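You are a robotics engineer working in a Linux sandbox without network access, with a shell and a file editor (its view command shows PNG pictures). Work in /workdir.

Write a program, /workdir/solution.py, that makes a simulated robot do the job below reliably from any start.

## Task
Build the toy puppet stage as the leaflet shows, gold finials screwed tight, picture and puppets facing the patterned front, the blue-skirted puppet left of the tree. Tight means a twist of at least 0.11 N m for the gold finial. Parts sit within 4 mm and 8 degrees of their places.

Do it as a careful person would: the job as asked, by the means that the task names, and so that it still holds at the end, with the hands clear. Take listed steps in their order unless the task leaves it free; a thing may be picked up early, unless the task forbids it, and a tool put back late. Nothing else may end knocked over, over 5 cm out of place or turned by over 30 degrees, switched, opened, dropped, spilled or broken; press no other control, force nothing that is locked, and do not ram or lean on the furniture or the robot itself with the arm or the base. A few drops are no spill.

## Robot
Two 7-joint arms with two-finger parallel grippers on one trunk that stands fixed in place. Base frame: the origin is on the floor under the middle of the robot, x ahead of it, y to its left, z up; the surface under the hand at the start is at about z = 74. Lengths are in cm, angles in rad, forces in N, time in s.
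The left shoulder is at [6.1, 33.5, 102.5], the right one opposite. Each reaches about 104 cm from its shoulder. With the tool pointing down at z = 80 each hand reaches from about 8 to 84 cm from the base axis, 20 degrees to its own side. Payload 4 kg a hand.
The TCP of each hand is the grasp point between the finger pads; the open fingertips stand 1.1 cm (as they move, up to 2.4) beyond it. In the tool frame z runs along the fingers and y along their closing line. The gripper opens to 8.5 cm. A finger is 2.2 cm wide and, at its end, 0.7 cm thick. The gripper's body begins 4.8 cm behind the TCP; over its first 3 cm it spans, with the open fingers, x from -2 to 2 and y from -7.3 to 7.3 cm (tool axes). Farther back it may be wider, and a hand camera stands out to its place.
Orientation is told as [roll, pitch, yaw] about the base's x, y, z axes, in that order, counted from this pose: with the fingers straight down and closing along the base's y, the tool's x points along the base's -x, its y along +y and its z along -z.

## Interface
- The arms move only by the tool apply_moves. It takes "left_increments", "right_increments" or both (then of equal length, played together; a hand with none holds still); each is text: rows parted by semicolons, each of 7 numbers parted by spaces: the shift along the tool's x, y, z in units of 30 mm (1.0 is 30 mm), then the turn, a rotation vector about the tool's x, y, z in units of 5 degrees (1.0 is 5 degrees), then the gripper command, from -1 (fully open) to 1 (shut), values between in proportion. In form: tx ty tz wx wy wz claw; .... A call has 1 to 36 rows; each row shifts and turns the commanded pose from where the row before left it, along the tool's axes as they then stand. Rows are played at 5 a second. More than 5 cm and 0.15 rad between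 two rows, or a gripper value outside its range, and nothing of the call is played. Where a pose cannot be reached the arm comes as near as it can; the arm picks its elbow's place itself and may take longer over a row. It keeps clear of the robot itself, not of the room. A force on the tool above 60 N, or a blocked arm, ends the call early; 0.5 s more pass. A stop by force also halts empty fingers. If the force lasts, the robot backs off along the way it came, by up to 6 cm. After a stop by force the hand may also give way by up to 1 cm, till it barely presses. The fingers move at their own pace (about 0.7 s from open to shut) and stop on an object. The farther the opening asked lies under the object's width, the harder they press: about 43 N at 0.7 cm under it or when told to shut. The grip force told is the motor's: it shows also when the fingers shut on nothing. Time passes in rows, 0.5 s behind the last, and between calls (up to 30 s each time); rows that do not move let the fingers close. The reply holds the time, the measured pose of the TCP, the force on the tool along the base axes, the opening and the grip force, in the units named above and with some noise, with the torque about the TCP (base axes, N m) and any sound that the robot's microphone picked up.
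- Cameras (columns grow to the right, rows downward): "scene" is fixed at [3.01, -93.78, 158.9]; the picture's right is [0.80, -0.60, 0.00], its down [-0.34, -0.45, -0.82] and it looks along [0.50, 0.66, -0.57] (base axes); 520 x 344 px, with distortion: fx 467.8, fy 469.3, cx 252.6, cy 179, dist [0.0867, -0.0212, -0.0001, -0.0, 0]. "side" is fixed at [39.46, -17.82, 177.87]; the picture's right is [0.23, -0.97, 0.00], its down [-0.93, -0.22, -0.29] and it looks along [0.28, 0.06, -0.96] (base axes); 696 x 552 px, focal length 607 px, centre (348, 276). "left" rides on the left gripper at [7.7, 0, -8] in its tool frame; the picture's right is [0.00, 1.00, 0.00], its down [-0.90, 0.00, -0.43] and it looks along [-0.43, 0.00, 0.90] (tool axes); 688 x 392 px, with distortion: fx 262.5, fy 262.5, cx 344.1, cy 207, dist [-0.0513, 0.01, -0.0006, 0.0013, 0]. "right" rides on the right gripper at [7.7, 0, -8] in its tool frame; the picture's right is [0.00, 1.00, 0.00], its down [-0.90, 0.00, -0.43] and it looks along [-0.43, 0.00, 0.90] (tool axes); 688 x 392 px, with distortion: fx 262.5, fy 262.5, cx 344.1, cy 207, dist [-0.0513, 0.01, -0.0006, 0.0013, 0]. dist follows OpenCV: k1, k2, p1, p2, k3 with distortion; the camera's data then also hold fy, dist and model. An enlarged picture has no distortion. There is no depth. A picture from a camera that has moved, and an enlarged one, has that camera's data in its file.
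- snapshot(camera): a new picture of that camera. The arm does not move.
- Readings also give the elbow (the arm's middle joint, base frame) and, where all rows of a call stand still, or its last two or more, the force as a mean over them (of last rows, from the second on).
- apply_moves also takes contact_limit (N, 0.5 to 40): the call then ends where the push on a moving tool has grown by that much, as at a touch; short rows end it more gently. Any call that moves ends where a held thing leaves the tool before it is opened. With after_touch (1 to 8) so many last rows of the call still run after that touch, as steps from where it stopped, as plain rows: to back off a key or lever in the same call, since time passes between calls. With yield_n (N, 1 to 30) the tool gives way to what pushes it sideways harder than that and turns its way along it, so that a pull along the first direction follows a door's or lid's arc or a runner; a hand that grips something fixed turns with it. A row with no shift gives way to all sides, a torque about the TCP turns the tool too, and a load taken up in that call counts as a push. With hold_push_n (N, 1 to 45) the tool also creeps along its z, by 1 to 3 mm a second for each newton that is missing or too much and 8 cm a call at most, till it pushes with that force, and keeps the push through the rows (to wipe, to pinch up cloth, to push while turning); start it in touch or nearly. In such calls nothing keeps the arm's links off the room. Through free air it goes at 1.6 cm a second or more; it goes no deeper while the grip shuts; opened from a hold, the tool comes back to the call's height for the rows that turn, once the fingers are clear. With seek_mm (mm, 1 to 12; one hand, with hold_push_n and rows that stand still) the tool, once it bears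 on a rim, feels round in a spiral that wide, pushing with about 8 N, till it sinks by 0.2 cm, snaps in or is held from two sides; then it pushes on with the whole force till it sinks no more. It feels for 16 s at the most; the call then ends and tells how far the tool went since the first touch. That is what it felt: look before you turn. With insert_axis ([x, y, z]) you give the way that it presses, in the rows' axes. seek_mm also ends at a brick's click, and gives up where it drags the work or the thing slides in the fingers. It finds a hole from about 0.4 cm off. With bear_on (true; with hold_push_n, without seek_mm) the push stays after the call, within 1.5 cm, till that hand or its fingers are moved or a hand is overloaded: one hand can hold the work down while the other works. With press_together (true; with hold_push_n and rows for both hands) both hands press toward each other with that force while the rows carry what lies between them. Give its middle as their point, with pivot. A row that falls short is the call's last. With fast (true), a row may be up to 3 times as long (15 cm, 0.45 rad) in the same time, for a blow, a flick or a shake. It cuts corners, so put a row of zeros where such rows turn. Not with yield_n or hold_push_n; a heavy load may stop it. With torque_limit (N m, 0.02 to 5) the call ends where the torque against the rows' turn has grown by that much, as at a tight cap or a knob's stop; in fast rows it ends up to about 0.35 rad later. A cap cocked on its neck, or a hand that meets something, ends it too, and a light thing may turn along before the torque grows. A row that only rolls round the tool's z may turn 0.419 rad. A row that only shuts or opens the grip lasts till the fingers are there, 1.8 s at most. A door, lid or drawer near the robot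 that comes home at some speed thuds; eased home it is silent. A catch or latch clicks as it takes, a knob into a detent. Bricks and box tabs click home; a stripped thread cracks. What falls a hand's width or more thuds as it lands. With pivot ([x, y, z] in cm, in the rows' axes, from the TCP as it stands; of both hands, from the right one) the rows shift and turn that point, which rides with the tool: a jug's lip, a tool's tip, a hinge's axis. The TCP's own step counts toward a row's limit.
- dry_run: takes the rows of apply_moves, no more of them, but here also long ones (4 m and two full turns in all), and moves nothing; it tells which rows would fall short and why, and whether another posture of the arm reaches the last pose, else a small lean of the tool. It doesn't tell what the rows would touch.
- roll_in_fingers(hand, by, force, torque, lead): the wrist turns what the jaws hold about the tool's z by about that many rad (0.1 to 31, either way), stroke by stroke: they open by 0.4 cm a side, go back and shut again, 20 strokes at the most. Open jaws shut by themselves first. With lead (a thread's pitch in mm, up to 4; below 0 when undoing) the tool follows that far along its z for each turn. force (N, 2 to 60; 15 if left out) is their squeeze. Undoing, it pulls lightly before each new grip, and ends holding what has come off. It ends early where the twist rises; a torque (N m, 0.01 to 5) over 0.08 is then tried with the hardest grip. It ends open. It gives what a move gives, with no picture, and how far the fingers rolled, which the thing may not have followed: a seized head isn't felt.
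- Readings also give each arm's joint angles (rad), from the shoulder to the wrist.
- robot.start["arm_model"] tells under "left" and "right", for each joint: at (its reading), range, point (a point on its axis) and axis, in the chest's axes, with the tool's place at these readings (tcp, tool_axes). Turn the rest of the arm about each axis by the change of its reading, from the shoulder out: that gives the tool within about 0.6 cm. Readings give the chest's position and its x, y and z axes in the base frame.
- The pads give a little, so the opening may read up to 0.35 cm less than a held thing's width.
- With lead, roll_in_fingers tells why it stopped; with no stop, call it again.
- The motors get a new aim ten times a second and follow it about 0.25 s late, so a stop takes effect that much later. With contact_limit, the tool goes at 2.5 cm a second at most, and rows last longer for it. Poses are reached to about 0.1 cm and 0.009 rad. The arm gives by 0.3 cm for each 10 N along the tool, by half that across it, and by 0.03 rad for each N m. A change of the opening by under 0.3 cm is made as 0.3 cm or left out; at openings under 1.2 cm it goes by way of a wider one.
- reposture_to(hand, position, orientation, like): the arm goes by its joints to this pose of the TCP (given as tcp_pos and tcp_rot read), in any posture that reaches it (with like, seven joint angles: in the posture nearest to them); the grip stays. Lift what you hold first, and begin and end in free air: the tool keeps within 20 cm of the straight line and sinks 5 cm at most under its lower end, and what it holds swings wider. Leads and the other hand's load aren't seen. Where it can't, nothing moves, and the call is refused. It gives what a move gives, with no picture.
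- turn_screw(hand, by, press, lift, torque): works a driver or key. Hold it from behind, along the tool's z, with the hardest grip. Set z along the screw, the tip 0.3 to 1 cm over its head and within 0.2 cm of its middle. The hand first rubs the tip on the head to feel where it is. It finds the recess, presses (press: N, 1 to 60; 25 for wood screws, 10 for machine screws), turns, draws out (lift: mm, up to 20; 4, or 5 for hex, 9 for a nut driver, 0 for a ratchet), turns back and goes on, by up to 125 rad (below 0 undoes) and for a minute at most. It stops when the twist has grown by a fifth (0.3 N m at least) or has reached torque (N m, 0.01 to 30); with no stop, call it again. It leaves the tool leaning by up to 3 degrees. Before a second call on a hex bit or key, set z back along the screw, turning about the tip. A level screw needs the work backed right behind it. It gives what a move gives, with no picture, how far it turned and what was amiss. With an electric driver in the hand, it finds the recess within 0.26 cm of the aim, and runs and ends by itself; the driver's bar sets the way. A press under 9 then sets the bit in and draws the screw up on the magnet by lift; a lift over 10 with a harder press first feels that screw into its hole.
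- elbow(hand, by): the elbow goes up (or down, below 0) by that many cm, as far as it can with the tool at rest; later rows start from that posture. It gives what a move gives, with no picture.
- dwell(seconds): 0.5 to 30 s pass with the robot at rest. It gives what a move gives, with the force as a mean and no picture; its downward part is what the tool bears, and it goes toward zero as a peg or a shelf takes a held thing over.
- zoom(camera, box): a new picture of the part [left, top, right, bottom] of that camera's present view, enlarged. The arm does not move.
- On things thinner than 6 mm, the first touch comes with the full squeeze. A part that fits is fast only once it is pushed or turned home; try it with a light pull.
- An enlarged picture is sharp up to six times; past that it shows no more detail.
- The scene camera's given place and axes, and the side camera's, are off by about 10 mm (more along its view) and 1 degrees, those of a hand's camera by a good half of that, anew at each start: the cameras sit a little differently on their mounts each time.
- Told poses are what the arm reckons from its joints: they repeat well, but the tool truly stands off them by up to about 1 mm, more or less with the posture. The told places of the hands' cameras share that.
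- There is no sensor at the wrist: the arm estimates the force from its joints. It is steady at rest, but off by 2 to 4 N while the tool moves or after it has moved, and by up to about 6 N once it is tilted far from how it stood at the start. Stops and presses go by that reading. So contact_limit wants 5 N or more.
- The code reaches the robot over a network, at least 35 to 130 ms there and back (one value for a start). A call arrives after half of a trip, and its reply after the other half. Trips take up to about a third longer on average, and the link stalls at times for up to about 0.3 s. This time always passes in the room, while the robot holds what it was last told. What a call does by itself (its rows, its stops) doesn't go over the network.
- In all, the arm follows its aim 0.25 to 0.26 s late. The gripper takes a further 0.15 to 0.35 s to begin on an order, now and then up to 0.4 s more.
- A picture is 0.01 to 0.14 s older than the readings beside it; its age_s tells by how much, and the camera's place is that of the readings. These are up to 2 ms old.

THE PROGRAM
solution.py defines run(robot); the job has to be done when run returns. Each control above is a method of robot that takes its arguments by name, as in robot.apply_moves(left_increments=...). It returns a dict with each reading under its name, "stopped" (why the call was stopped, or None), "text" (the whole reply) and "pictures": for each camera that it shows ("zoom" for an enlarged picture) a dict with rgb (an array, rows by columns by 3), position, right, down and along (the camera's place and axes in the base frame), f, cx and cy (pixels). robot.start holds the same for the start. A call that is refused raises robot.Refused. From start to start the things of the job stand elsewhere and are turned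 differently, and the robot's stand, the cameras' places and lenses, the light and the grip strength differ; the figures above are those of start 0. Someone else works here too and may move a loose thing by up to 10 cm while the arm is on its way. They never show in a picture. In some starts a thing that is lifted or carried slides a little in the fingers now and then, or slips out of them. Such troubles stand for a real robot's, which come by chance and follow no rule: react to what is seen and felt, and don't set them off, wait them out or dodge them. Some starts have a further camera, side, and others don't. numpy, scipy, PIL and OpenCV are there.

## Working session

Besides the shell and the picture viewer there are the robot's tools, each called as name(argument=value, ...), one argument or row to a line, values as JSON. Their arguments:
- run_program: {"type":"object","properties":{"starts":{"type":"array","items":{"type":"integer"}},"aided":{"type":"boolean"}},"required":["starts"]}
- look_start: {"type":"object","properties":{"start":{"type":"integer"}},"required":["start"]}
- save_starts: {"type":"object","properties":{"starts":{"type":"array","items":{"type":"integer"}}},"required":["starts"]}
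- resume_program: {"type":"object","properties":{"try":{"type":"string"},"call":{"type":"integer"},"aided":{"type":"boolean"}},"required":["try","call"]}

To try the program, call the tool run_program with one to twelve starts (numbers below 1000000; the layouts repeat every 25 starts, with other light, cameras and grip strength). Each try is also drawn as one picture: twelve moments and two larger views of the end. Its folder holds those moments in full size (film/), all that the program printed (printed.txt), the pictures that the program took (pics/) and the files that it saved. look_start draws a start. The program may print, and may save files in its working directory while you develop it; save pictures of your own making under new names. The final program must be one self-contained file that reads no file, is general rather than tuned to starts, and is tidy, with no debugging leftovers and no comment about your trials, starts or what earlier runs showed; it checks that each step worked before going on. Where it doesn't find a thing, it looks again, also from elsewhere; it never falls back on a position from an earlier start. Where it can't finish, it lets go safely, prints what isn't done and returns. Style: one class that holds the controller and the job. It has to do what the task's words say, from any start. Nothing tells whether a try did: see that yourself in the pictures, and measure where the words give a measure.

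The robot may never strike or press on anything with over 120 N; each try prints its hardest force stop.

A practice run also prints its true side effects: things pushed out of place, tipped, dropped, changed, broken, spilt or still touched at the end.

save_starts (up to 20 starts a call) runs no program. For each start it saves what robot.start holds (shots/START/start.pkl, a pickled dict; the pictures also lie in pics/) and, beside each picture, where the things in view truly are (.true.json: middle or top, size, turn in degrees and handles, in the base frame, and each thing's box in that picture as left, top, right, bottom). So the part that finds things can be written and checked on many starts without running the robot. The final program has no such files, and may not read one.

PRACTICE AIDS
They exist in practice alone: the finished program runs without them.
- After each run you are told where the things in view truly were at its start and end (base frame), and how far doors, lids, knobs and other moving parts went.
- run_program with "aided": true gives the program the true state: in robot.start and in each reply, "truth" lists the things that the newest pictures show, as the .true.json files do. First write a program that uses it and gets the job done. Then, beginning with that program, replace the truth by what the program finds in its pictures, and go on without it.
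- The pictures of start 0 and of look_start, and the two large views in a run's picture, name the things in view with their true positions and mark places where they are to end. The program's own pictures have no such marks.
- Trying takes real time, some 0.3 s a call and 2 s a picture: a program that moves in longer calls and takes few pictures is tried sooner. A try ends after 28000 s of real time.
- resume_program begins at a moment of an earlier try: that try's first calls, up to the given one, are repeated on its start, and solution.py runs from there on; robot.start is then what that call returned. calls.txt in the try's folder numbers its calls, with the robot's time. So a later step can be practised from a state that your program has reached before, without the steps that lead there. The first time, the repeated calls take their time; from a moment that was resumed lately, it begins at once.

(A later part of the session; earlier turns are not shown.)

```bash
cd /workdir && cat work/src/b_kit.py work/src/c_seeing.py
```

```text
# ------------------------------------------------------------------------------------ kit

FILM = 0.004
ROUND, ROUND_SIDES = (0.1, 0.1, 0.1), (0.1, 0.1, 0)
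SIDES = (1, -1)
POST_AT = (4.2, 12.5)
TRESTLE_AT = (-3.8, 9.2)
FIGURE_STEP = 5.75
BOARD_HEIGHT = {"floor": 2.4, "post holder": 2.2, "figure holder": 2.2}


def floor_shape():
    sockets = [block(a, b, (0, 2 * FILM)) + (at[0], side * at[1], 0) for side in SIDES
               for at, a, b in ((POST_AT, 0.65, 0.65), (TRESTLE_AT, 1.05, 0.55))]
    return shape([piece("umber", block(7, 14.8, (-2.4, 0))),
                  piece("brown", block(7, 14.8, (0, FILM)))]
                 + [piece("brown", mouth, "hole") for mouth in sockets], 1.2, turns=24)


def holder_shape(depth, width):
    return shape([piece("wood", block(depth / 2, width / 2, (-2.2, 0)))], 1.2, turns=24)


def leaflet_shape():
    lean = pose(0.6 * Z, turn(np.radians(29) * Y))
    prints = [block((-FILM, 0), y, z) for y, z in (((-17.3, -2.9), (1.55, 8.35)),
                                                   ((6.7, 13.5), (2.8, 9)))]
    return shape([piece("paper", place(lean, block((0, 0.3), 21, (0, 29.8))))]
                 + [piece("ink", place(lean, patch)) for patch in prints], 1.5, turns=36)


def post_shape():
    bands = [piece("gold", block(1 + FILM, 1 + FILM, z), rounding=ROUND_SIDES)
             for z in ((0.55, 1.75), (13.25, 14.45))]
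    return shape([piece("red", block(1, 1, (0, 15)), rounding=ROUND),
                  piece("wood", block(0.6, 0.6, (-1.7, 0))),
                  piece("gold", lathe([(0.24, 15), (0.24, 17.7), (0.16, 17.8)], count=12)),
                  piece("red", block(0.32, (1, 1 + 2 * FILM), (0.1, 14.9)), "hole"), *bands],
                 0.4, turns=12)


def backdrop_shape():
    board = plate((-0.25, 0.25), [(11.75, 0), (12.05, 0.3), (12.05, 14.8)])
    under, over = (-0.25 - FILM, -0.25), (-0.25 - 2 * FILM, -0.25)
    return shape([piece("wood", board),
                  piece("red", block(under, 11.67, (4.0, 14.55))),
                  piece("cream", block(over, 10.7, (5.2, 13.6))),
                  piece("green", block(over, 11.67, (0.27, 3.6)))], 0.6, turns=48)


def gable_shape():
    crest = plate((-0.65, 0.65), [(8.6, 1.6), (7.4, 2.25), (0.2, 5.4)])
    holes = [piece("red", lathe([(0.3, 1.6), (0.3, 1.6 + FILM)], shift=(0, side * POST_AT[1], 0),
                                count=12), "hole") for side in SIDES]
    return shape([piece("red", block(1, 13.7, (0, 1.6)), rounding=ROUND), piece("gold", crest),
                  *holes], 0.6, turns=48)


def finial_shape():
    body = lathe([(1.05, 0), (1.25, 0.25), (1.25, 1.6), (0.15, 2.88)])
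    return shape([piece("gold", body)], 0.3, turns=1)


def trestle_shape():
    horns = [block(sorted((side * 0.95, side * 2.2)), 0.7, (0, 4.2)) for side in SIDES]
    caps = [block(sorted((side * (0.95 - FILM), side * (2.2 + FILM))), 0.7 + FILM,
                  (3.9, 4.2 + FILM)) for side in SIDES]
    return shape([piece("black", block(2.2, 0.7, (0, 2.4)), rounding=ROUND),
                  piece("wood", block(1, 0.5, (-1.7, 0)))]
                 + [piece("black", horn, rounding=ROUND) for horn in horns]
                 + [piece("gold", cap, rounding=ROUND) for cap in caps], 0.35, turns=16)


def trunk_shape():
    angles = np.linspace(-1, 1, 9) * np.arcsin(1.4 / 1.65)
    body = np.array([(side * 1.65 * np.cos(a), y, 1.65 * np.sin(a))
                     for side in SIDES for a in angles for y in (-8.45, 8.45)])
    ends = [piece("wood", block(0.9, sorted((side * 8.45, side * 9.9)), 0.9), rounding=[0.06] * 3)
            for side in SIDES]
    holes = [piece("lime", lathe([(0.34, 1.4), (0.34, 1.4 + FILM)], shift=k * FIGURE_STEP * Y,
                                 count=12), "hole") for k in (-1, 0, 1)]
    return shape([piece("lime", body), *ends, *holes], 0.6, turns=36)


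def pin():
    return piece("gold", lathe([(0.18, -1.77), (0.3, -1.6), (0.3, 0)], count=12))


def puppet_shape(skirt, skin):
    arms = []
    for side in SIDES:
        elbow = (0, side * 1.52, 3.25)
        arms += [piece(skin, limb((0, side * 1.1, 4.6), elbow, 0.28)),
                 piece("gold", limb(elbow, (-0.9, side * 0.75, 2.75), 0.22))]
    return shape([piece(skirt, lathe([(1.38, 0), (0.86, 2.85)], count=12)),
                  piece("gold", lathe([(0.83, 2.85), (0.83, 3.25)], count=12)),
                  piece("black", lathe([(0.8, 3.25), (1, 4.4), (0.55, 4.9)], 0.78, count=12)),
                  piece(skin, lathe([(0.5, 4.9), (0.85, 6.1), (0.88, 6.9)], 1.1, count=12)),
                  piece("gold", lathe([(0.92, 6.9), (0.85, 7.7), (0.2, 8.8)], count=12)),
                  pin(), *arms], 0.35, turns=12)


def tree_shape():
    rim = [(1.7, 0), (2.8, 2.7), (2.6, 4.2), (0.85, 8.0), (0.02, 9.4)]
    leaf = [(1.47, 0.25), (2.42, 2.8), (2.27, 4.1), (0.6, 7.9), (0.02, 8.9)]
    return shape([piece("gold", plate((-0.3, 0.3), rim)),
                  piece("green", plate((-0.3 - FILM, 0.3 + FILM), leaf)), pin()], 0.4, turns=16)


SHAPES = {
    "floor": floor_shape(), "post holder": holder_shape(16, 17),
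    "figure holder": holder_shape(15.5, 26), "leaflet": leaflet_shape(),
    "post": post_shape(), "backdrop": backdrop_shape(),
    "gable": gable_shape(), "finial": finial_shape(), "trestle": trestle_shape(),
    "trunk": trunk_shape(), "tree": tree_shape(), "blue puppet": puppet_shape("blue", "cream"),
    "red puppet": puppet_shape("brown", "red"),
}
# --------------------------------------------------------------------------------- seeing

def tones(colours):
    logs = np.log(colours + 0.06)
    return np.stack([logs[..., 0] - logs[..., 1], logs[..., 1] - logs[..., 2], logs.mean(-1)], -1)


def likeness(tone, colour):
    """From 0 to 1: how well tones suit a colour."""
    misfit = (((tone - TONE[colour]) / SPREAD[colour]) ** 2).sum(-1)
    return 1 / (1 + (misfit / 3.5) ** 3)


def camera_of(picture):
    axes = np.transpose([picture["right"], picture["down"], picture["along"]])
    return pose(picture["position"], Rotation.from_matrix(axes).as_matrix())


def project(view, points):
    """Column, row and depth of points in a picture."""
    local = (points - view.pose[:3, 3]) @ view.pose[:3, :3]
    depth = local[..., 2]
    scale = view.f / np.maximum(depth, 0.5)
    return local[..., 0] * scale + view.cx, local[..., 1] * scale + view.cy, depth


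def rays_of(view, columns, rows):
    local = np.c_[(columns - view.cx) / view.f, (rows - view.cy) / view.f, np.ones(len(rows))]
    return unit(local) @ view.pose[:3, :3].T


def pixels(view, points):
    """The pixels that points fall on, and whether the picture shows them past the robot."""
    column, row, depth = project(view, points)
    height, width = view.cover.shape
    inside = (column > 3) & (column < width - 4) & (row > 3) & (row < height - 4) & (depth > 2)
    row, column = (np.where(inside, value + 0.5, 0).astype(int) for value in (row, column))
    return row, column, inside & (view.cover[row, column] > depth)


def table_grey(view, rgb):
    """The bare table's colour, which all colours in that camera's pictures are taken against."""
    row, column, seen = pixels(view, grid(np.arange(52, 80), np.arange(-50, 35), [TABLE_Z]))
    colours = np.float64(rgb[row[seen], column[seen]])
    tint = np.ptp(np.log(colours + 10), axis=1)
    return np.median(colours[tint <= np.median(tint)], 0)


def ball_depth(eye, rays, balls):
    """How far rays go before they meet one of the robot's balls."""
    centres, radii = np.float32(balls[:, :3] - eye), np.float32(balls[:, 3] * 1.1 + 0.1)
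    span, middle = norm(centres, axis=1), unit(rays.mean(0))
    cone = np.arccos(np.clip((rays @ middle).min(), -1, 1))
    near = (span > radii + 1.2) & (np.arccos(np.clip(unit(centres) @ middle, -1, 1))
                                   < cone + 1.6 * radii / span)
    along = np.float32(rays) @ centres[near].T
    met = (along > 0) & (along ** 2 > (span ** 2 - radii ** 2)[near])
    return np.where(met, along, np.inf).min(1, initial=np.inf)


def robot_cover(view, balls, size):
    """The depth at which the robot's own links block each pixel."""
    rows, columns = (np.arange(2, side, 5) for side in size)
    rays = rays_of(view, *grid(rows, columns).T[::-1])
    depth = ball_depth(view.pose[:3, 3], rays, balls) * (rays @ view.pose[:3, 2])
    return cv2.resize(np.float32(depth.reshape(len(rows), -1)), size[::-1],
                      interpolation=cv2.INTER_NEAREST)


def colour_maps(view):
    if view.maps is None:
        tone = tones(cv2.GaussianBlur(view.image, (0, 0), 0.7))
        view.maps = np.array([likeness(tone, k) for k in range(len(COLOURS))], np.float16)
    return view.maps


def template(form, frame, view, level=None, count=160):
    """Points of a part's look from a camera: in its colours within, not in them just outside.

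    Whatever lies under the height `level` is taken as hidden in a socket.
    """
    eye = view.pose[:3, 3]
    ahead = unit(place(frame, form.middle) - eye)
    across = unit(np.cross(ahead, Z + 0.01 * X))
    lens = Record(pose=pose(eye, np.c_[across, np.cross(ahead, across), ahead]), cx=0, cy=0,
                  f=norm(place(frame, form.middle) - eye) / form.grain)
    column, row, _ = project(lens, place(frame, form.corners))
    axes = [np.arange(max(v.min(), -45) - 1.5, min(v.max(), 45) + 2) for v in (column, row)]
    size = [len(axis) for axis in axes]
    rays = rays_of(lens, *grid(*axes).T)
    depth, hit = cast(form, place(inv(frame), eye), rays @ frame[:3, :3])
    inside = np.isfinite(depth)
    depth[~inside] = 0
    if level is not None:
        inside &= eye[2] + rays[:, 2] * depth > level
    colour = np.where(inside, form.colour[hit] + 1, 0)
    near_colour, near_depth = (
        cv2.dilate((value * inside).astype(np.float32).reshape(size), np.ones((3, 3))).ravel()
        for value in (colour, depth))
    colour = np.where(inside, colour, near_colour).astype(int) - 1
    inner = inside & ~form.hole[hit]
    weight = np.where(inner, np.maximum(np.bincount(colour[inner], minlength=len(COLOURS)),
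                                        10)[colour] ** -0.4, 0)
    ring = ~inside & (colour >= 0)
    weight = weight / (weight.sum() + 1e-9) - 0.7 * ring / max(ring.sum(), 1)
    order = np.lexsort((np.random.default_rng(0).random(len(weight)), weight))
    total = np.cumsum(np.abs(weight[order]))
    picked = order[np.searchsorted(total, (np.arange(count) + 0.5) / count * total[-1])]
    points = eye + rays[picked] * np.where(inside, depth, near_depth)[picked, None]
    return Record(points=place(inv(frame), points), colour=colour[picked],
                  weight=np.sign(weight[picked]) * total[-1] / count)


def copies(frame, offsets):
    frames = np.repeat(frame[None], len(offsets), 0)
    frames[:, :3, 3] += offsets
    return frames


def agreement(views, templates, frames):
    """How well the pictures bear out each of several poses of a part: about 0 to 1."""
    score, shown = 0, 0
    for view, look in zip(views, templates):
        points = look.points @ frames[:, :3, :3].transpose(0, 2, 1) + frames[:, None, :3, 3]
        row, column, seen = pixels(view, points)
        score = score + (colour_maps(view)[look.colour, row, column] * seen) @ look.weight
        shown = shown + seen @ np.maximum(look.weight, 0)
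    return score / np.maximum(shown, 0.6)


def match(form, views, frames, shifts, axis, level=None):
    """The best pose among `frames` moved by `shifts`, refined by turning about `axis`."""
    def best_of(templates, trials):
        scores = agreement(views, templates, trials)
        return scores.max(), trials[scores.argmax()]

    def looks(frame):
        return [template(form, frame, view, level) for view in views]

    first = unit(np.cross(axis, [0.6, 0.48, 0.64]))
    nearby = grid(spaced(2, 1), spaced(2, 1)) @ [first, np.cross(axis, first)]
    found = sorted((best_of(looks(frame), copies(frame, shifts)) for frame in frames),
                   key=lambda entry: -entry[0])[:3]
    for k, (score, frame) in enumerate(found):
        for step in (0.7 * form.grain, 0.3 * form.grain):
            twists = spaced(2, 1) * step / form.radius * 1.5
            trials = [copies(about(place(frame, form.middle), twist * axis) @ frame,
                             nearby * step) for twist in twists]
            score, frame = best_of(looks(frame), np.vstack(trials))
        found[k] = score, frame
    return max(found, key=lambda entry: entry[0])


def likely_places(form, views, rest, places, level, count):
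    """The few of many places where a part's colours gather, however it is turned."""
    heat = 0
    for yaw in np.arange(3) * np.pi / 3:
        frame = pose(places.mean(0), turn(yaw * Z)) @ rest
        looks = [template(form, frame, view, level, 50) for view in views]
        heat = heat + agreement(views, looks, copies(frame, places - places.mean(0)))
    peaks = []
    for _ in range(count):
        peaks.append(places[heat.argmax()])
        heat[norm(places - peaks[-1], axis=1) < 4 + 0.3 * form.radius] = -9
    return peaks


def blocked(eye, points, parts, margin=0.2):
    """Which points a camera cannot see for the parts in front of them."""
    reach, rays = norm(points - eye, axis=1), unit(points - eye)
    hidden = np.zeros(len(points), bool)
    for part in parts:
        near = norm(np.cross(rays, place(part.pose, part.form.middle) - eye), axis=1)
        near = near < part.form.radius
        if near.any():
            depth, _ = cast(part.form, place(inv(part.pose), eye), rays[near] @ part.pose[:3, :3])
            hidden[near] |= depth < reach[near] - margin
    return hidden


def outline(part, view, parts):
    """Visible points of a part's outline, with the outward normal and inner colour of each."""
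    form, eye = part.form, place(inv(part.pose), view.pose[:3, 3])
    facing = form.sides[..., :3] @ eye + form.sides[..., 3] > 0
    edges = np.flatnonzero(facing[:, 0] != facing[:, 1])
    start, span = form.ends[edges, 0], form.ends[edges, 1] - form.ends[edges, 0]
    spacing = max(0.1, 5 * norm(eye - form.middle) / view.f)
    counts = np.ceil(norm(span, axis=1) / spacing).astype(int)
    of = np.repeat(np.arange(len(edges)), counts)
    share = (np.arange(len(of)) - (np.cumsum(counts) - counts)[of] + 0.5) / counts[of]
    points, owner = start[of] + share[:, None] * span[of], form.owner[edges][of]
    length = norm(np.cross(span[of], unit(points - eye)), axis=1) / counts[of]
    normal = unit(np.cross(span[of], points - eye))
    normal *= np.sign((normal * form.sides[edges, :, :3].sum(1)[of]).sum(1))[:, None]
    rounded = np.abs(normal) * form.rounding[owner]
    points -= normal * (rounded.sum(1) - norm(rounded, axis=1))[:, None]
    normal[form.hole[owner]] *= -1
    keep = np.flatnonzero(pixels(view, place(part.pose, points))[2] & (length > 0.02))
    keep = keep[~blocked(view.pose[:3, 3], place(part.pose, points[keep]), parts)]
    depth, beside = cast(form, eye, unit(points[keep] + 0.07 * normal[keep] - eye))
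    seam = np.isfinite(depth) & (form.colour[beside] == form.colour[owner[keep]])
    keep = keep[~seam | form.hole[owner[keep]] | form.hole[beside]]
    return Record(points=place(part.pose, points[keep]), length=length[keep],
                  normal=normal[keep] @ part.pose[:3, :3].T, colour=form.colour[owner[keep]])


def find_edges(view, edge, reach):
    """Adds to each outline point the offsets and strengths of the three best edges near it."""
    column, row, depth = project(view, edge.points)
    normal = edge.normal @ view.pose[:3, :2]
    scale = view.f / (depth * norm(normal, axis=1))
    step = max(0.6, reach * np.median(scale) / 16)
    normal, offsets = unit(normal), spaced(20, 1) * step
    image = cv2.GaussianBlur(view.image, (0, 0), max(0.7, 0.6 * step))
    profile = 0
    for aside in (-2, 0, 2):
        at = [centre[:, None] + normal[:, k, None] * offsets + sign * aside * normal[:, 1 - k, None]
              for k, centre, sign in ((0, column, 1), (1, row, -1))]
        profile = profile + cv2.remap(image, *np.float32(at), cv2.INTER_LINEAR,
                                      borderMode=cv2.BORDER_REPLICATE) / 3
    slope = norm(profile[:, 2:] - profile[:, :-2], axis=2) / (profile[:, 1:-1].mean(2) + 0.3)
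    like = likeness(tones(profile), edge.colour[:, None])
    before, peak, after = slope[:, 1:-3], slope[:, 2:-2], slope[:, 3:-1]
    strength = np.tanh(peak / 0.25) * (0.1 + like[:, :-6]) * (1 - 0.6 * like[:, 6:])
    strength *= (peak > before) & (peak >= after)
    where = offsets[3:-3] + step * (after - before) / (2 * (2 * peak - before - after) + 1e-9)
    best = np.argsort(-strength, axis=1)[:, :3]
    edge.strength = np.take_along_axis(strength, best, 1)
    edge.offset = np.take_along_axis(where, best, 1) / scale[:, None] * (edge.strength > 0)
    edge.noise = np.hypot(0.02, 0.7 / scale)


def leverage(frame, edge):
    """How outline points move along their normals with a small motion of a frame."""
    arms = np.cross(edge.points - frame[:3, 3], edge.normal)
    return np.c_[edge.normal @ frame[:3, :3], arms @ frame[:3, :3]]


def nudge(step):
    return pose(step[:3], turn(step[3:]))


def in_view(part, view):
    column, row, depth = project(view, place(part.pose, part.form.middle))
    height, width = view.cover.shape
    margin = 1.5 * part.form.radius * view.f / max(depth - part.form.radius, 1)
    return -margin < column < width + margin and -margin < row < height + margin


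def fit(freedoms, views, parts, reaches=(0.45, 0.18), mounts=None):
    """Moves parts so that their outlines lie on the pictures' edges.

    `freedoms` holds (group, frame, spreads): how far a group of parts may move together along
    and about the frame's axes. Each picture may be a little off by itself; with `mounts`, the
    cameras' places on the hands are fitted too. A part's `fit` tells how much of its visible
    outline was found, and its `seen` how long that outline is.
    """
    groups, frames, spreads = (list(column) for column in zip(*freedoms))
    member = {part.name: [any(other is part for other in group) for group in groups]
              for part in parts}
    moving = [part for part in parts if any(member[part.name])]
    spreads += [(0.08,) * 3 + (0.0015,) * 3] * len(views)
    spreads += [(0.7,) * 3 + (0.015,) * 3] * (2 if mounts else 0)
    stiffness = np.ravel(spreads) ** -2.0
    moved = np.zeros(len(stiffness))
    for part in moving:
        part.fit = part.seen = 0.0
    for reach in reaches:
        edges = []
        for (v, view), (p, part) in itertools.product(enumerate(views), enumerate(moving)):
            edge = outline(part, view, parts) if in_view(part, view) else None
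            if edge and len(edge.points):
                find_edges(view, edge, reach)
                slopes = np.zeros((len(edge.points), len(spreads), 6))
                for g in np.flatnonzero(member[part.name]):
                    slopes[:, g] = leverage(frames[g], edge)
                slopes[:, len(groups) + v] = -leverage(view.pose, edge)
                if mounts:
                    slopes[:, HANDS.index(view.hand) - 2] = slopes[:, len(groups) + v]
                edges.append((slopes.reshape(len(slopes), -1), edge.offset, edge.strength,
                              edge.noise, edge.length, np.full(len(slopes), p)))
        if not edges:
            return
        slopes, offset, strength, noise, length, owner = map(np.concatenate, zip(*edges))
        step = np.zeros(len(stiffness))
        for blur in np.r_[reach * 0.6 * 0.72 ** np.arange(8), 0, 0]:
            width = np.hypot(blur, 1.5 * noise)[:, None]
            odds = strength * np.exp(-0.5 * ((offset - (slopes @ step)[:, None]) / width) ** 2)
            found = odds.sum(1) / (odds.sum(1) + 0.1)
            target = (odds * offset).sum(1) / (odds.sum(1) + 1e-12)
            weighted = slopes.T * (found * length * 2 / (noise ** 2 + (blur / 3) ** 2))
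            step = np.linalg.solve(weighted @ slopes + np.diag(stiffness),
                                   weighted @ target - stiffness * moved)
        moved += step
        steps = step.reshape(-1, 6)
        for g, group in enumerate(groups):
            change = frames[g] @ nudge(steps[g]) @ inv(frames[g])
            frames[g] = change @ frames[g]
            for part in group:
                part.pose = change @ part.pose
        for p, part in enumerate(moving):
            part.seen = length[owner == p].sum()
            part.fit = (found * length)[owner == p].sum() / (part.seen + 1)
        for v, view in enumerate(views):
            shared = steps[HANDS.index(view.hand) - 2] if mounts else 0
            view.pose = view.pose @ nudge(steps[len(groups) + v] + shared)
        for k, hand in enumerate(HANDS if mounts else ()):
            mounts[hand] = mounts[hand] @ nudge(steps[k - 2])
```

```bash
cd /workdir && cat work/src/d_arm.py work/src/e_plan.py
```

```text
# ---------------------------------------------------------------------------- arm and hand

WIDEST = 8.5
CAMERA_AT = (7.7, 0, -8)
ROOMY = 4.0


def fingertip(opening):
    """How far the fingertips stand beyond the TCP."""
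    return np.sqrt(5.71 ** 2 - (opening / 2 - 0.49) ** 2) - 3.2


def hand_balls(opening):
    """The gripper, its camera and the wrist as balls (x, y, z, radius) in the tool frame."""
    lean = np.arcsin((np.clip(opening, 0, WIDEST) / 2 - 0.49) / 5.71)
    swing = np.array([np.sin(lean), np.cos(lean)]) * 5.71
    shut = 0.72 - lean
    inner, outer = np.array([1.27, -7.66]), np.array([3.06, -8.3])
    knee = outer + 3.17 * np.array([np.cos(shut - 0.12), np.sin(shut - 0.12)])
    tip, face = fingertip(opening), opening / 2
    chains = [((face + 0.35, tip - 0.35), (face + 0.35, tip - 3.4), 6, (-0.75, 0, 0.75), 0.35),
              ((face + 0.85, tip - 1.3), (face + 0.95, tip - 4.2), 4, (-0.3, 0.3), 0.55),
              (outer + swing, knee, 6, (-0.65, 0.65), 0.72),
              (inner + swing + (0.6, 0), inner + swing + (1, 0), 1, (-0.65, 0.65), 0.72),
              (inner + 0.85 * swing + (0.15, 0), inner, 5, (-1.4, 0, 1.4), 0.55),
              ((knee + outer) / 2, outer, 2, (-0.65, 0.65), 0.8)]
    balls = [(x, side * y, z, radius) for start, end, count, across, radius in chains
             for y, z in np.linspace(start, end, count) for x in across for side in SIDES]
    balls += [(0, y, -6.9, 2.1) for y in (-1.6, 1.6)]
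    balls += [(0, 0, z, 3.9) for z in (-11, -14, -17, -20)]
    balls += [(0, 0, z, 4.7) for z in (-24, -27.5, -31)]
    balls += [(x, y, -10.1, 2) for x in (-4.2, 5.5, 8.2) for y in (-0.8, 0.8)]
    balls += [(5.9, y, -15.2, 2.1) for y in (-2.8, 0, 2.8)]
    return np.array(balls)


def arm_of(model, chest):
    """An arm's joints as twists in the base frame, with its shoulder and its links' lengths."""
    axes, points = unit(np.array(model["axis"])) @ chest[:3, :3].T, place(chest, model["point"])
    twists = np.zeros((7, 4, 4))
    twists[:, :3, :3], twists[:, :3, 3] = np.cross(np.eye(3), axes[:, None]), np.cross(points, axes)
    rotation = Rotation.from_matrix(np.transpose(model["tool_axes"])).as_matrix()
    low, high = np.transpose(model["range"])
    arm = Record(at=np.array(model["at"]), low=low, high=high, twists=twists,
                 squares=twists @ twists, tool=chest @ pose(model["tcp"], rotation),
                 lines=np.stack([np.c_[points, np.ones(7)], np.c_[axes, np.zeros(7)]], 2))
    tool, points, axes = forward(arm, np.zeros(7))
    arm.upper, arm.lower, arm.hand = np.diff(np.r_[points[[1, 3, 5], 2], tool[2, 3]])
    arm.shoulder, arm.reach = np.r_[points[0, :2], points[1, 2]], arm.upper + arm.lower - 0.5
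    arm.signs, arm.stretched = np.sign(axes[range(7), [2, 1] * 3 + [2]]), tool[:3, :3]
    return arm


def forward(arm, joints):
    """The tool's pose, and a point and the direction of each joint's axis."""
    angles = (joints - arm.at)[:, None, None]
    steps = np.eye(4) + np.sin(angles) * arm.twists + (1 - np.cos(angles)) * arm.squares
    frames = np.array(list(itertools.accumulate(steps, np.matmul)))
    lines = frames @ arm.lines
    return frames[-1] @ arm.tool, lines[:, :3, 0], lines[:, :3, 1]


def wrist_of(arm, tools):
    """From the shoulder to the wrist."""
    return tools[..., :3, 3] - arm.hand * tools[..., :3, 2] - arm.shoulder


def within_reach(arm, tool):
    """The pose, drawn level toward the shoulder if the arm is too short for it."""
    wrist = wrist_of(arm, tool)
    spare = np.sqrt(max((arm.reach - 0.1) ** 2 - wrist[2] ** 2, 0)) - norm(wrist[:2])
    return shifted(tool, min(spare, 0) * unit(wrist * (1, 1, 0)))


def postures(arm, tool):
    """The joint angles that give a pose, with the elbow swung to various sides."""
    def angles(frames):
        return np.c_[np.arctan2(frames[:, 1, 2], frames[:, 0, 2]), np.arccos(frames[:, 2, 2]),
                     np.arctan2(frames[:, 2, 1], -frames[:, 2, 0])]

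    wrist = wrist_of(arm, tool)
    span, ahead = min(norm(wrist), arm.reach), unit(wrist)
    out = np.clip((arm.upper ** 2 - arm.lower ** 2 + span ** 2) / (2 * span), 0, arm.upper - 0.1)
    aside, swings = unit(np.cross(Z, ahead)), spaced(1.2, 0.15)[:, None]
    elbows = out * ahead + np.sqrt(arm.upper ** 2 - out ** 2) * (
        np.cos(swings) * np.cross(ahead, aside) + np.sin(swings) * aside)
    first, second = unit(elbows), unit(span * ahead - elbows)
    hinge = unit(np.cross(first, second))
    upper, lower = (np.stack([np.cross(hinge, link), hinge, link], 2) for link in (first, second))
    joints = np.c_[angles(upper), np.arccos((first * second).sum(1)),
                   angles(lower.transpose(0, 2, 1) @ tool[:3, :3] @ arm.stretched.T)]
    for first in (0, 4):
        flipped = joints.copy()
        flipped[:, first:first + 3] = joints[:, first:first + 3] * (1, -1, 1) + (np.pi, 0, np.pi)
        joints = np.vstack([joints, flipped])
    joints = (joints * arm.signs + np.pi) % (2 * np.pi) - np.pi
    return joints[((joints > arm.low + 0.12) & (joints < arm.high - 0.12)).all(1)]


def elbow_swing(joints):
    return np.abs(np.sin(joints[..., 1]) * np.sin(joints[..., 2]))


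def strain(arm, joints):
    """A cost for postures near the joints' stops, twisted, or with the elbow swung far out."""
    room = np.minimum(joints - arm.low, arm.high - joints)[..., [0, 1, 2, 4, 5, 6]]
    return ((10 * np.maximum(0.5 - room, 0) ** 2).sum(-1) + 2 * elbow_swing(joints) ** 2
            + 0.3 * (np.maximum(np.abs(joints[..., [0, 2, 4]]) - 1.3, 0) ** 2).sum(-1))


def follow(arm, joints, path):
    """The postures in which an arm follows a path with the least motion; None if it cannot."""
    low = np.minimum(arm.low + 0.06, joints - 0.03)
    high = np.maximum(arm.high - 0.06, joints + 0.03)
    trail = []
    for goal in path:
        tool, points, axes = forward(arm, joints)
        error = np.r_[goal[:3, 3] - tool[:3, 3], 30 * turn_of(goal[:3, :3] @ tool[:3, :3].T)]
        slopes = np.c_[np.cross(axes, tool[:3, 3] - points), 30 * axes]
        joints = joints + slopes @ np.linalg.solve(slopes.T @ slopes + 0.5 * np.eye(6), error)
        joints[3] = max(joints[3], 0.15)
        if (joints < low).any() or (joints > high).any() or norm(error) > 8:
            return None
        trail.append(joints)
    return np.array(trail)


def link_balls(arm, joints):
    """The upper arm and the forearm as balls in the base frame."""
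    points = forward(arm, joints)[1]
    return np.vstack([np.linspace([*arm.shoulder, 6], [*points[3], 7], 8),
                      np.linspace([*points[3], 6.5], [*points[5], 5.5], 7)[1:]])


def carried(balls, tools):
    """Balls of the tool frame at each of several poses of the tool."""
    tools = np.reshape(tools, (-1, 4, 4))
    centres = balls[:, :3] @ tools[:, :3, :3].transpose(0, 2, 1) + tools[:, None, :3, 3]
    return np.dstack([centres, np.tile(balls[:, 3], (len(tools), 1))])


def clearance(balls, parts):
    """For each set of balls, the least gap to the parts, up to what counts as roomy."""
    centres, radii = balls[..., :3].reshape(-1, 3), balls[..., 3].ravel()
    gaps = np.full(len(radii), ROOMY)
    for part in parts:
        local, form = place(inv(part.pose), centres), part.form
        outside = np.maximum(form.low.min(0) - local, local - form.high.max(0)).max(1)
        near = outside - radii < gaps
        if near.any():
            gaps[near] = np.minimum(gaps[near], distance(form, local[near]) - radii[near])
    return gaps.reshape(balls.shape[:-1]).min(-1)


def ball_gap(balls, others):
    """For each set of balls, the least gap to some other balls."""
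    spans = (balls[..., :3] ** 2).sum(-1)[..., None] + (others[:, :3] ** 2).sum(1)
    spans = np.sqrt(np.maximum(spans - 2 * balls[..., :3] @ others[:, :3].T, 0))
    return (spans - balls[..., 3:] - others[:, 3]).min((-1, -2))


def paced(path, gaps):
    """One pose a row along a path, slowly at its ends and where things are near."""
    lengths, angles = apart(path[:-1], path[1:])
    swept = lengths + 12 * angles
    from_end = np.minimum(np.cumsum(swept), np.cumsum(swept[::-1])[::-1])
    stride = np.minimum(1.2 + 1.1 * np.maximum(gaps[1:], 0), 0.8 + 0.6 * from_end)
    clock = np.r_[0, np.cumsum(np.max([swept / stride, lengths / 4.5, angles / 0.14], 0) + 1e-6)]
    marks = np.interp(np.linspace(0, clock[-1], int(clock[-1]) + 2)[1:], clock, range(len(path)))
    starts = np.minimum(marks.astype(int), len(path) - 2)
    return [between(path[k], path[k + 1], mark - k) for k, mark in zip(starts, marks)]
# ------------------------------------------------------------------------------- handling

def pinches(kind, closings, width, points, tilts, bites, lowest=-np.inf, best=0):
    """Ways to pinch a part: tool poses in its frame, tilted from upright about the closing line.

    The fingertips reach a bite beyond a point, but no lower than `lowest`. The first closing
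    line, point and bite and the tilt `best` are liked most.
    """
    grips = []
    for (c, closing), (p, point), (b, bite), tilt, side in itertools.product(
            enumerate(closings), enumerate(np.array(points, float)), enumerate(bites),
            sorted({*tilts, *np.negative(tilts)}), SIDES):
        angle = np.radians(tilt)
        along, across = turn(angle * closing) @ -Z, side * closing
        if abs(tilt) < 80:
            bite = min(bite, (point[2] - lowest - 1.1 * abs(np.sin(angle))) / np.cos(angle))
        tip = point + bite * along
        grips.append(Record(
            pose=pose(tip - fingertip(width) * along, np.c_[np.cross(across, along), across, along]),
            depth=np.clip(30 - cast(SHAPES[kind], tip - 30 * along, along[None])[0][0], 3, 8),
            width=width, cost=abs(abs(tilt) - best) / 15 + c + 0.4 * p + 0.5 * b))
    return grips


def handling(tips, depth, grips, twins=1, hover=(0, 0, 3), short=0.0):
    """How a kind of part goes in.

    Its tips sink by `depth` into their mouths, or stop `short` of that. It looks the same in
    `twins` turns about z. It is measured at `hover` from where the tips meet the mouths.
    """
    return Record(tips=np.array(tips, float), depth=depth, grips=grips, twins=twins,
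                  hover=np.array(hover, float), short=short)


def both_ends(y, z):
    return [(0, y, z), (0, -y, z)]


def puppet_handling(kind):
    return handling([(0, 0, -1.77)], 1.77,
                    pinches(kind, [Y], 1.85, [(0, 0, 6.7)], (0, 15, 30, 45), [1.4], 5.15))


HANDLING = {
    "post": handling([(0, 0, -1.7)], 1.7, pinches(
        "post", [Y, X], 2.0, [(0, 0, 9.5), (0, 0, 7), (0, 0, 12)], range(45, 136, 15), [1.8],
        best=45)),
    "backdrop": handling(both_ends(11.8, 0), 15, pinches(
        "backdrop", [X], 0.5, [(0, y, 14.8) for y in (0, 2, -2, 4, -4, 6, -6, 8, -8, 10, -10)],
        range(0, 61, 10), [3.8, 5, 6.2]), hover=(-3.5, 0, 1)),
    "gable": handling(both_ends(POST_AT[1], 0), 2.8, pinches(
        "gable", [X], 1.3, [(0, 0, 3.7)], (0, 10, 20, 30, 40), [2], 1.85), twins=2),
    "finial": handling([(0, 0, 0)], 1.2, pinches(
        "finial", [Y], 2.5, [(0, 0, 1.4)], (0, 15, 30, 40, 50), [1], 0.3), twins=12, short=0.5),
    "trestle": handling([(0, 0, -1.7)], 1.7, pinches(
        "trestle", [Y], 1.4, [(0, 0, 2.3)], (0, 15, 30, 45), [2], 0.6), twins=2),
    "trunk": handling(both_ends(TRESTLE_AT[1], -1.35), 2.25, pinches(
        "trunk", [X], 3.3, [(0, 0, 0), (0, 3, 0), (0, -3, 0)], (0, 15, 30), [1.2], -1), twins=2),
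    "tree": handling([(0, 0, -1.77)], 1.77, pinches(
        "tree", [X], 0.6, [(0, 0, 5.5)], (0, 15, 30, 45), [1.8])),
    "blue puppet": puppet_handling("blue puppet"), "red puppet": puppet_handling("red puppet"),
}

# The leaflet's steps: name, kind, place and turn on the floor, and what each tip goes into.
HALF_TURN = turn(np.pi * Z)
POSTS, TRESTLES = ("left post", "right post"), ("left trestle", "right trestle")
STEPS = [
    ("right post", "post", pose((POST_AT[0], -POST_AT[1], 0)), ["floor"]),
    ("left post", "post", pose((*POST_AT, 0), HALF_TURN), ["floor"]),
    ("backdrop", "backdrop", pose((POST_AT[0], 0, 0)), POSTS),
    ("gable", "gable", pose((POST_AT[0], 0, 15)), POSTS),
    ("right finial", "finial", pose((POST_AT[0], -POST_AT[1], 16.6)), ["right post"]),
    ("left finial", "finial", pose((*POST_AT, 16.6)), ["left post"]),
    ("right trestle", "trestle", pose((TRESTLE_AT[0], -TRESTLE_AT[1], 0)), ["floor"]),
    ("left trestle", "trestle", pose((*TRESTLE_AT, 0)), ["floor"]),
    ("trunk", "trunk", pose((TRESTLE_AT[0], 0, 3.3)), TRESTLES),
    ("tree", "tree", pose((TRESTLE_AT[0], 0, 4.7)), ["trunk"]),
    ("blue puppet", "blue puppet", pose((TRESTLE_AT[0], FIGURE_STEP, 4.7)), ["trunk"]),
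    ("red puppet", "red puppet", pose((TRESTLE_AT[0], -FIGURE_STEP, 4.7)), ["trunk"]),
]

# Where parts stand in their holders. The three figures may take their sockets in any order.
FIGURES = ("tree", "red puppet", "blue puppet")
FIGURE_SOCKETS = [pose((-4.8, y, 0)) for y in (8.5, 0, -8.5)]
PACKINGS = {
    "post holder": [{"right post": pose((5, -5, 0)), "left post": pose((5, 5, 0), HALF_TURN),
                     "right trestle": pose((-5, -5, 0)), "left trestle": pose((-5, 5, 0))}],
    "figure holder": [{"backdrop": pose((5.95, 0, -1.8)), **dict(zip(order, FIGURE_SOCKETS))}
                      for order in itertools.permutations(FIGURES)],
}

# Room that the hands keep out of, from the floor's foot: the wall, and the cabinet with its fan.
ROOM = [block((36, 60), 150, (0, 150)), block((-17, 45), (61, 110), (0, 18)),
        block((-5, 36), (62, 110), (18, 65))]
TABLE = block((-26, 60), 150, (-10, 0))

# How far things may be from where they are thought to be: along and about a frame's axes.
SLIDING = (0.5, 0.5, 0.03, 0.001, 0.001, 0.06)
RESTING = (0.06, 0.06, 0.02, 0.001, 0.001, 0.003)
SOCKETED = (0.03, 0.03, 0.02, 0.004, 0.004, 0.03)
LOOSE = (0.3, 0.3, 0.3, 0.04, 0.04, 0.06)
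PINCHED = (0.4, 0.15, 0.4, 0.02, 0.08, 0.02)

APPROACH_GAP, RELEASE_GAP = 1.2, 0.7
TOUCH = 6
LOOKOUTS = [(0, 0, 0), (6, 10, 0), (6, -12, 0), (-4, 0, -8)]
TRIAL_OFFSETS = 0.07 * np.array([0 * X, 0 * X, X, 0 * X, -X, Y, 0 * X, -Y])
```

```bash
cd /workdir && sed -n 1,330p work/src/f_job.py
```

```text
# -------------------------------------------------------------------------------- the job

class StageBuilder:
    """Drives both arms and builds the stage. A step that goes wrong raises RuntimeError."""

    def __init__(self, robot):
        self.robot, self.state = robot, robot.start
        chest = pose(self.state["chest position"], np.transpose(self.state["chest axes"]))
        self.arms = {hand: arm_of(self.state["arm_model"][hand], chest) for hand in HANDS}
        self.jaws = dict.fromkeys(HANDS, WIDEST)
        self.held = dict.fromkeys(HANDS)
        self.mounts = {hand: np.eye(4) for hand in HANDS}
        self.bias = {hand: np.zeros(3) for hand in HANDS}
        self.lenses, self.grey = {}, {}
        for hand in HANDS:
            picture = self.state["pictures"][hand]
            mount = inv(self.tool(hand)) @ camera_of(picture)
            self.bias[hand] = picture["position"] - place(self.tool(hand), CAMERA_AT)
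            self.lenses[hand] = Record(
                mount=pose(CAMERA_AT, mount[:3, :3]), f=picture["f"], cx=picture["cx"],
                cy=picture["cy"], size=np.array(picture["rgb"].shape[1::-1], float))
        self.table = TABLE_Z
        self.room = [self.keep_out(block((30, 150), 150, (0, TABLE_Z + 21)), np.eye(4))]
        self.parts = {name: Record(name=name, kind=kind, seat=seat, supports=supports)
                      for name, kind, seat, supports in STEPS}
        for name in ("floor", "leaflet", *PACKINGS):
            self.parts[name] = Record(name=name, kind=name, seat=np.eye(4))
        for part in self.parts.values():
            vars(part).update(form=SHAPES[part.kind], use=HANDLING.get(part.kind), pose=None,
                              base=None, done=False, fit=0.0, seen=0.0)

    @staticmethod
    def keep_out(corners, frame):
        return Record(form=shape([piece("black", corners)], 1), pose=frame)

    # ------------------------------------------------------------------------ what is where

    def tool(self, hand):
        rotation = Rotation.from_euler("xyz", self.state[hand + "_tcp_rot"]).as_matrix()
        return pose(self.state[hand + "_tcp_pos"] + self.bias[hand], rotation @ TOOL_DOWN)

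    def joints(self, hand):
        return np.array(self.state[hand + "_joint angles"])

    def camera(self, hand):
        return self.tool(hand) @ self.lenses[hand].mount @ self.mounts[hand]

    def known(self, without=None):
        return [part for part in self.parts.values()
                if part.pose is not None and part is not without]

    def group(self, base):
        """A board and the parts that stand in it."""
        return [part for part in self.known() if base.name in (part.name, part.base)]

    def load_balls(self, hand):
        """The hand and what it holds, as balls in the tool frame."""
        opening, part = self.state[hand + "_opening"], self.held[hand]
        balls = [hand_balls(width) for width in {opening, max(opening, self.jaws[hand])}]
        if part:
            balls.append(np.insert(place(part.in_hand, part.form.skin), 3, 0.1, axis=1))
        return np.vstack(balls)

    def bulk(self, hand):
        """A whole arm with its load, as a few large balls in the base frame."""
        balls = self.load_balls(hand)
        _, spread = np.unique((balls[:, :3] / 4).round(), axis=0, return_index=True)
        balls = np.vstack([balls[balls[:, 3] >= 2], balls[spread] * (1, 1, 1, 0) + (0, 0, 0, 2.5)])
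        return np.vstack([carried(balls, self.tool(hand))[0],
                          link_balls(self.arms[hand], self.joints(hand))])

    def robot_balls(self, hand):
        balls = carried(hand_balls(self.state[hand + "_opening"]), self.tool(hand))[0]
        return np.vstack([balls, link_balls(self.arms[hand], self.joints(hand))])

    # ------------------------------------------------------------------------------- moving

    def call(self, control, **arguments):
        reply = getattr(self.robot, control)(**arguments)
        self.state = reply
        for hand, part in self.held.items():
            if part and reply[hand + "_opening"] < 0.5 * part.grip.width:
                self.held[hand], part.pose = None, None
                raise RuntimeError(f"the {part.name} slipped out of the fingers")
            if part:
                part.pose = self.tool(hand) @ part.in_hand
        return reply

    def play(self, hand, poses, **limits):
        """Takes a hand through poses, one a row. Tells whether nothing stopped it."""
        claw = np.clip(1 - 2 * self.jaws[hand] / WIDEST, -1, 1)
        steps = [inv(here) @ there for here, there in zip([self.tool(hand), *poses], poses)]
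        rows = [" ".join(f"{value:.5f}" for value in (*step[:3, 3] / 3,
                                                      *np.degrees(turn_of(step)) / 5, claw))
                for step in steps + [np.eye(4)]]
        for first in range(0, len(rows), 36):
            increments = {hand + "_increments": ";".join(rows[first:first + 36])}
            if self.call("apply_moves", **increments, **limits)["stopped"]:
                return False
        return True

    def set_jaws(self, hand, opening):
        self.jaws[hand] = opening
        self.play(hand, [])

    def slide(self, hand, goal, step=0.6):
        self.play(hand, line(self.tool(hand), goal, step, step / 12))

    def feel(self, hand, goal, step=0.4):
        """Goes straight and gently toward a pose. Tells whether it got there without a touch."""
        for _ in range(8):
            before = self.tool(hand)
            if self.play(hand, line(before, goal, step, step / 12), contact_limit=TOUCH):
                return True
            if apart(before, self.tool(hand))[0] < 0.25 + step:
                break
        return False

    def settle(self, hand, goal, point):
        """Nudges the tool until a point that rides with it stands where `goal` puts it."""
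        local = place(inv(goal), point)
        for attempt in range(7):
            tool = self.tool(hand)
            error = point - place(tool, local)
            askew = apart(tool, goal)[1] > 0.009 and attempt < 2
            if not askew and norm(error * (1, 1, 0.3)) < 0.025 + 0.008 * attempt:
                return
            self.slide(hand, goal if askew else shifted(tool, error), 0.3)

    def ways(self, hand, goal):
        """Paths to a pose, quickest first: more or less raised and drawn back, and turning
        either the short way or as the joints would."""
        arm, start, joints = self.arms[hand], self.tool(hand), self.joints(hand)

        def laid(turning, vias):
            across = [pose(at, frame[:3, :3])
                      for at, frame in zip(np.linspace(*vias, len(turning)), turning)]
            path = line(start, across[0]) + across + line(across[-1], goal)
            return np.array([start, *(within_reach(arm, tool) for tool in path[:-1]), goal])

        ends = postures(arm, goal)
        ends = ends[np.argsort(norm(ends - joints, axis=1) + 2 * strain(arm, ends))]
        corners, turnings = np.array([start[:3, 3], goal[:3, 3]]), [[start, *line(start, goal)]]
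        for end in [*ends[:1], *ends[np.abs(ends - ends[:1])[:, 4:].max(1) > 2.5][:1]]:
            end = follow(arm, end, [goal] * 2)
            if end is not None:
                count = int(max(norm(end[-1] - joints) / 0.07, apart(start, goal)[0] / 1.5)) + 2
                turnings.append([forward(arm, q)[0] for q in np.linspace(joints, end[-1], count)])
        options = []
        for turning in turnings:
            trail = follow(arm, joints, laid(turning, corners))
            if trail is None:
                continue
            angle = apart(np.array(turning[1:]), np.array(turning[:-1]))[1].sum()
            for up, back in itertools.product((0, 4, 9, 15, 23, 32), (0, 7, 15, 26)):
                vias = np.c_[np.minimum(corners[:, 0], max(corners[:, 0].max() - back, 36)),
                             corners[:, 1], np.maximum(corners[:, 2], corners[:, 2].min() + up)]
                length = norm(vias - corners, axis=1).sum() + norm(vias[1] - vias[0])
                cost = (length + 18 * angle) / 22 + 2 * strain(arm, trail[-1])
                if all(abs(cost - option[0]) > 0.02 for option in options):
                    options.append((cost, turning, vias))
            if strain(arm, trail[-1]) < 1:
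                break
        for cost, turning, vias in sorted(options, key=lambda option: option[0]):
            yield cost, laid(turning, vias)

    def route(self, hand, goal, then=(), alone=False, margin=2.0):
        """A clear way to a pose from which the arm can go on through `then`, or None."""
        arm, load, other = self.arms[hand], self.load_balls(hand), self.bulk(OTHER[hand])
        obstacles, setbacks = self.known(self.held[hand]) + self.room, 0
        for cost, path in self.ways(hand, goal):
            balls = carried(load, path)
            gaps = clearance(balls, obstacles)
            if not alone:
                gaps = np.minimum(gaps, ball_gap(balls[:, ::3], other) - 2)
            if gaps[-1] < 0.3 or setbacks > 4:
                return None
            lengths, angles = apart(path[:-1], path[1:])
            gone = np.r_[0, np.cumsum(lengths + 12 * angles)]
            needed = np.minimum(gaps[0] + gone / 8, gaps[-1] + (gone[-1] - gone) / 8)
            if (gaps < np.minimum(margin, needed - 0.3)).any():
                continue
            setbacks += 1
            trail = follow(arm, self.joints(hand), [*path, *then])
            if trail is None:
                continue
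            links = np.array([link_balls(arm, joints) for joints in [*trail[::3], trail[-1]]])
            link_gaps = ball_gap(links, other)
            if clearance(links, obstacles).min() > margin and (
                    alone or link_gaps.min() > min(3, link_gaps[0] - 0.5)):
                hand_gaps = ball_gap(carried(load[::3], [*path, *then]), other)
                return Record(cost=cost, poses=paced(path, gaps),
                              apartness=min(link_gaps.min(), hand_gaps.min()))
        return None

    def best_route(self, hand, goals, **conditions):
        """The cheapest route to one of several (cost, pose) goals."""
        start, best, tried = self.tool(hand), None, 0
        least = [cost + np.dot(apart(start, goal), (1, 18)) / 22 for cost, goal in goals]
        for k in np.argsort(least):
            if best and (least[k] > best.cost or tried > 5) or tried > 15:
                break
            cost, goal = goals[k]
            if len(postures(self.arms[hand], goal)):
                route, tried = self.route(hand, goal, **conditions), tried + 1
                if route and (not best or route.cost + cost < best.cost):
                    best, route.cost = route, route.cost + cost
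        return best

    def travel(self, hand, goals, then=(), right_of_way=True):
        """Takes a hand to one of several goals; with the right of way, the other makes room."""
        if elbow_swing(self.joints(hand)) > 0.5:
            self.call("elbow", hand=hand, by=20)
        route = right_of_way and self.best_route(hand, goals, then=then, alone=True)
        if route and route.apartness < 6:
            route = self.park(OTHER[hand])
        for margin in (2.0, 0.6):
            route = route or self.best_route(hand, goals, then=then, margin=margin)
        if not route:
            raise RuntimeError(f"the {hand} hand has no clear way")
        if not self.play(hand, route.poses) or apart(self.tool(hand), route.poses[-1])[0] > 2:
            raise RuntimeError(f"the {hand} hand was held up on its way")

    def park(self, hand):
        at = self.arms[hand].shoulder + (40, 9 * np.sign(self.arms[hand].shoulder[1]), 4)
        goals = [(0, pose(at, turn(yaw * Z) @ TOOL_DOWN)) for yaw in np.arange(12) * np.pi / 6]
        self.travel(hand, goals, right_of_way=False)

    # ------------------------------------------------------------------------------ looking

    def photo(self, hand, points=None):
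        """An enlarged picture of some points, or of all that a hand's camera sees."""
        lens = self.lenses[hand]
        half = middle = lens.size / 2
        if points is not None:
            view = Record(pose=self.camera(hand), **vars(lens))
            spots = np.clip(np.transpose(project(view, points)[:2]), 0, lens.size)
            half = half * np.clip((np.ptp(spots, axis=0) / lens.size).max() * 1.15 + 0.04, 1 / 6, 1)
            middle = np.clip((spots.min(0) + spots.max(0)) / 2, half, lens.size - half)
        box = np.r_[middle - half, middle + half].tolist()
        picture = self.call("zoom", camera=hand, box=box)["pictures"]["zoom"]
        view = Record(hand=hand, pose=camera_of(picture) @ self.mounts[hand], f=picture["f"],
                      cx=picture["cx"], cy=picture["cy"], maps=None)
        view.cover = robot_cover(view, np.vstack([self.robot_balls(side) for side in HANDS]),
                                 picture["rgb"].shape[:2])
        if hand not in self.grey:
            self.grey[hand] = table_grey(view, picture["rgb"])
        view.image = np.float32(picture["rgb"] / self.grey[hand])
        return view

    def visible(self, hand, eye, marks, balls):
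        """The share of some marks that a hand's camera would see from a place."""
        clear = ball_depth(eye, unit(marks - eye), balls) > norm(marks - eye, axis=1)
        return np.mean(clear & ~blocked(eye, marks, self.known(), 1.3))

    def aimed(self, hand, eye, target, roll):
        """The tool pose that has a target in the clear part of the camera's view."""
        ahead = unit(target - eye)
        right = unit(np.cross(Z, ahead))
        rotation = np.c_[right, np.cross(ahead, right), ahead] @ turn(roll * Z) @ turn(-0.17 * X)
        return pose(eye, rotation) @ inv(self.lenses[hand].mount)

    def watch(self, hand, spots, earlier=(), slope=0.5):
        """Takes a hand to where it sees several sets of marks, across its earlier lines of sight.

        `slope` is the angle at which it had best look down.
        """
        arm, target = self.arms[hand], np.vstack(spots).mean(0)
        self.jaws[hand] = WIDEST
        balls, goals = self.robot_balls(OTHER[hand]), []
        sights = [np.eye(2) - np.outer(sight[:2], sight[:2])
                  for sight in (unit(eye - target) for eye in earlier)]
        for azimuth, rise, span in grid(np.arange(24) * np.pi / 12, slope + spaced(0.25, 0.25),
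                                        (30, 40, 52)):
            sight = turn(azimuth * Z) @ (np.cos(rise), 0, np.sin(rise))
            eye = target + span * sight
            if norm(eye - arm.shoulder) > arm.reach + 15:
                continue
            tools = np.array([self.aimed(hand, eye, target, roll) for roll in spaced(2.8, 0.7)])
            spans = norm(wrist_of(arm, tools), axis=1)
            tools = tools[(spans > 30) & (spans < arm.reach - 3)]
            seen = len(tools) and min(self.visible(hand, eye, marks, balls) for marks in spots)
            if seen > 0.3:
                knowledge = sum(sights) + 1.05 * np.eye(2) - np.outer(sight[:2], sight[:2])
                cost = (6 * np.sqrt(np.trace(inv(knowledge))) + 25 * (1 - seen) + span / 6
                        + 4 * abs(rise - slope))
                goals += [(cost, tool) for tool in tools]
        if goals:
            balls = carried(hand_balls(WIDEST)[::3], [tool for _, tool in goals])
            gaps = np.minimum(clearance(balls, self.known() + self.room),
                              ball_gap(balls, self.bulk(OTHER[hand])) - 4)
            goals = [goal for goal, gap in zip(goals, gaps) if gap > 3]
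        self.travel(hand, goals, right_of_way=False)

    def overlook(self, shift=(0, 0, 0)):
        """Wide pictures from above the table's front edge, one with each hand."""
        for hand, y in zip(HANDS, (15, -35)):
            self.jaws[hand] = WIDEST
            eye = np.add((38, y, self.table + 46), shift)
            self.travel(hand, [(8 * abs(roll), self.aimed(hand, eye, eye + (28, 0, -46), roll))
                               for roll in spaced(0.6, 0.15)], right_of_way=False)
        return [self.photo(hand) for hand in HANDS]

    def corners(self, part):
        return place(part.pose, part.form.corners)

    def search(self, part, views, places):
        """Looks for an upright part among places on the table. Tells whether it was found."""
        form, others = part.form, self.known(part)
        rest = pose((self.table - form.low[:, 2].min()) * Z)
        free = clearance(np.insert(places + (self.table + 1) * Z, 3, 0, axis=1)[:, None], others)
        places = places[free > 0.8] + rest[:3, 3]
        shifts = grid(*[spaced(1.5 + 0.25 * form.radius, form.grain)] * 2, [0])
        yaws = np.arange(form.turns) * 2 * np.pi / form.turns
        found = [match(form, views, [pose(spot, turn(yaw * Z)) for yaw in yaws], shifts, Z)
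                 for spot in likely_places(form, views, np.eye(4), places, None, 3)]
        for score, part.pose in sorted(found, key=lambda entry: -entry[0]):
            if score > 0.3:
                close = [self.photo(view.hand, self.corners(part)) for view in views]
                fit([([part], part.pose, SLIDING)], close, self.known(), (1.0, 0.45, 0.2))
                if part.fit > 0.35:
                    return True
        part.pose = None
        return False

    def find(self, names):
        """Finds parts that stand on the table, from further lookouts if need be."""
        places = grid(np.arange(40, 92, 1.0), np.arange(-66, 44, 1.0), [0])
        for shift in LOOKOUTS:
            views = self.overlook(shift)
```

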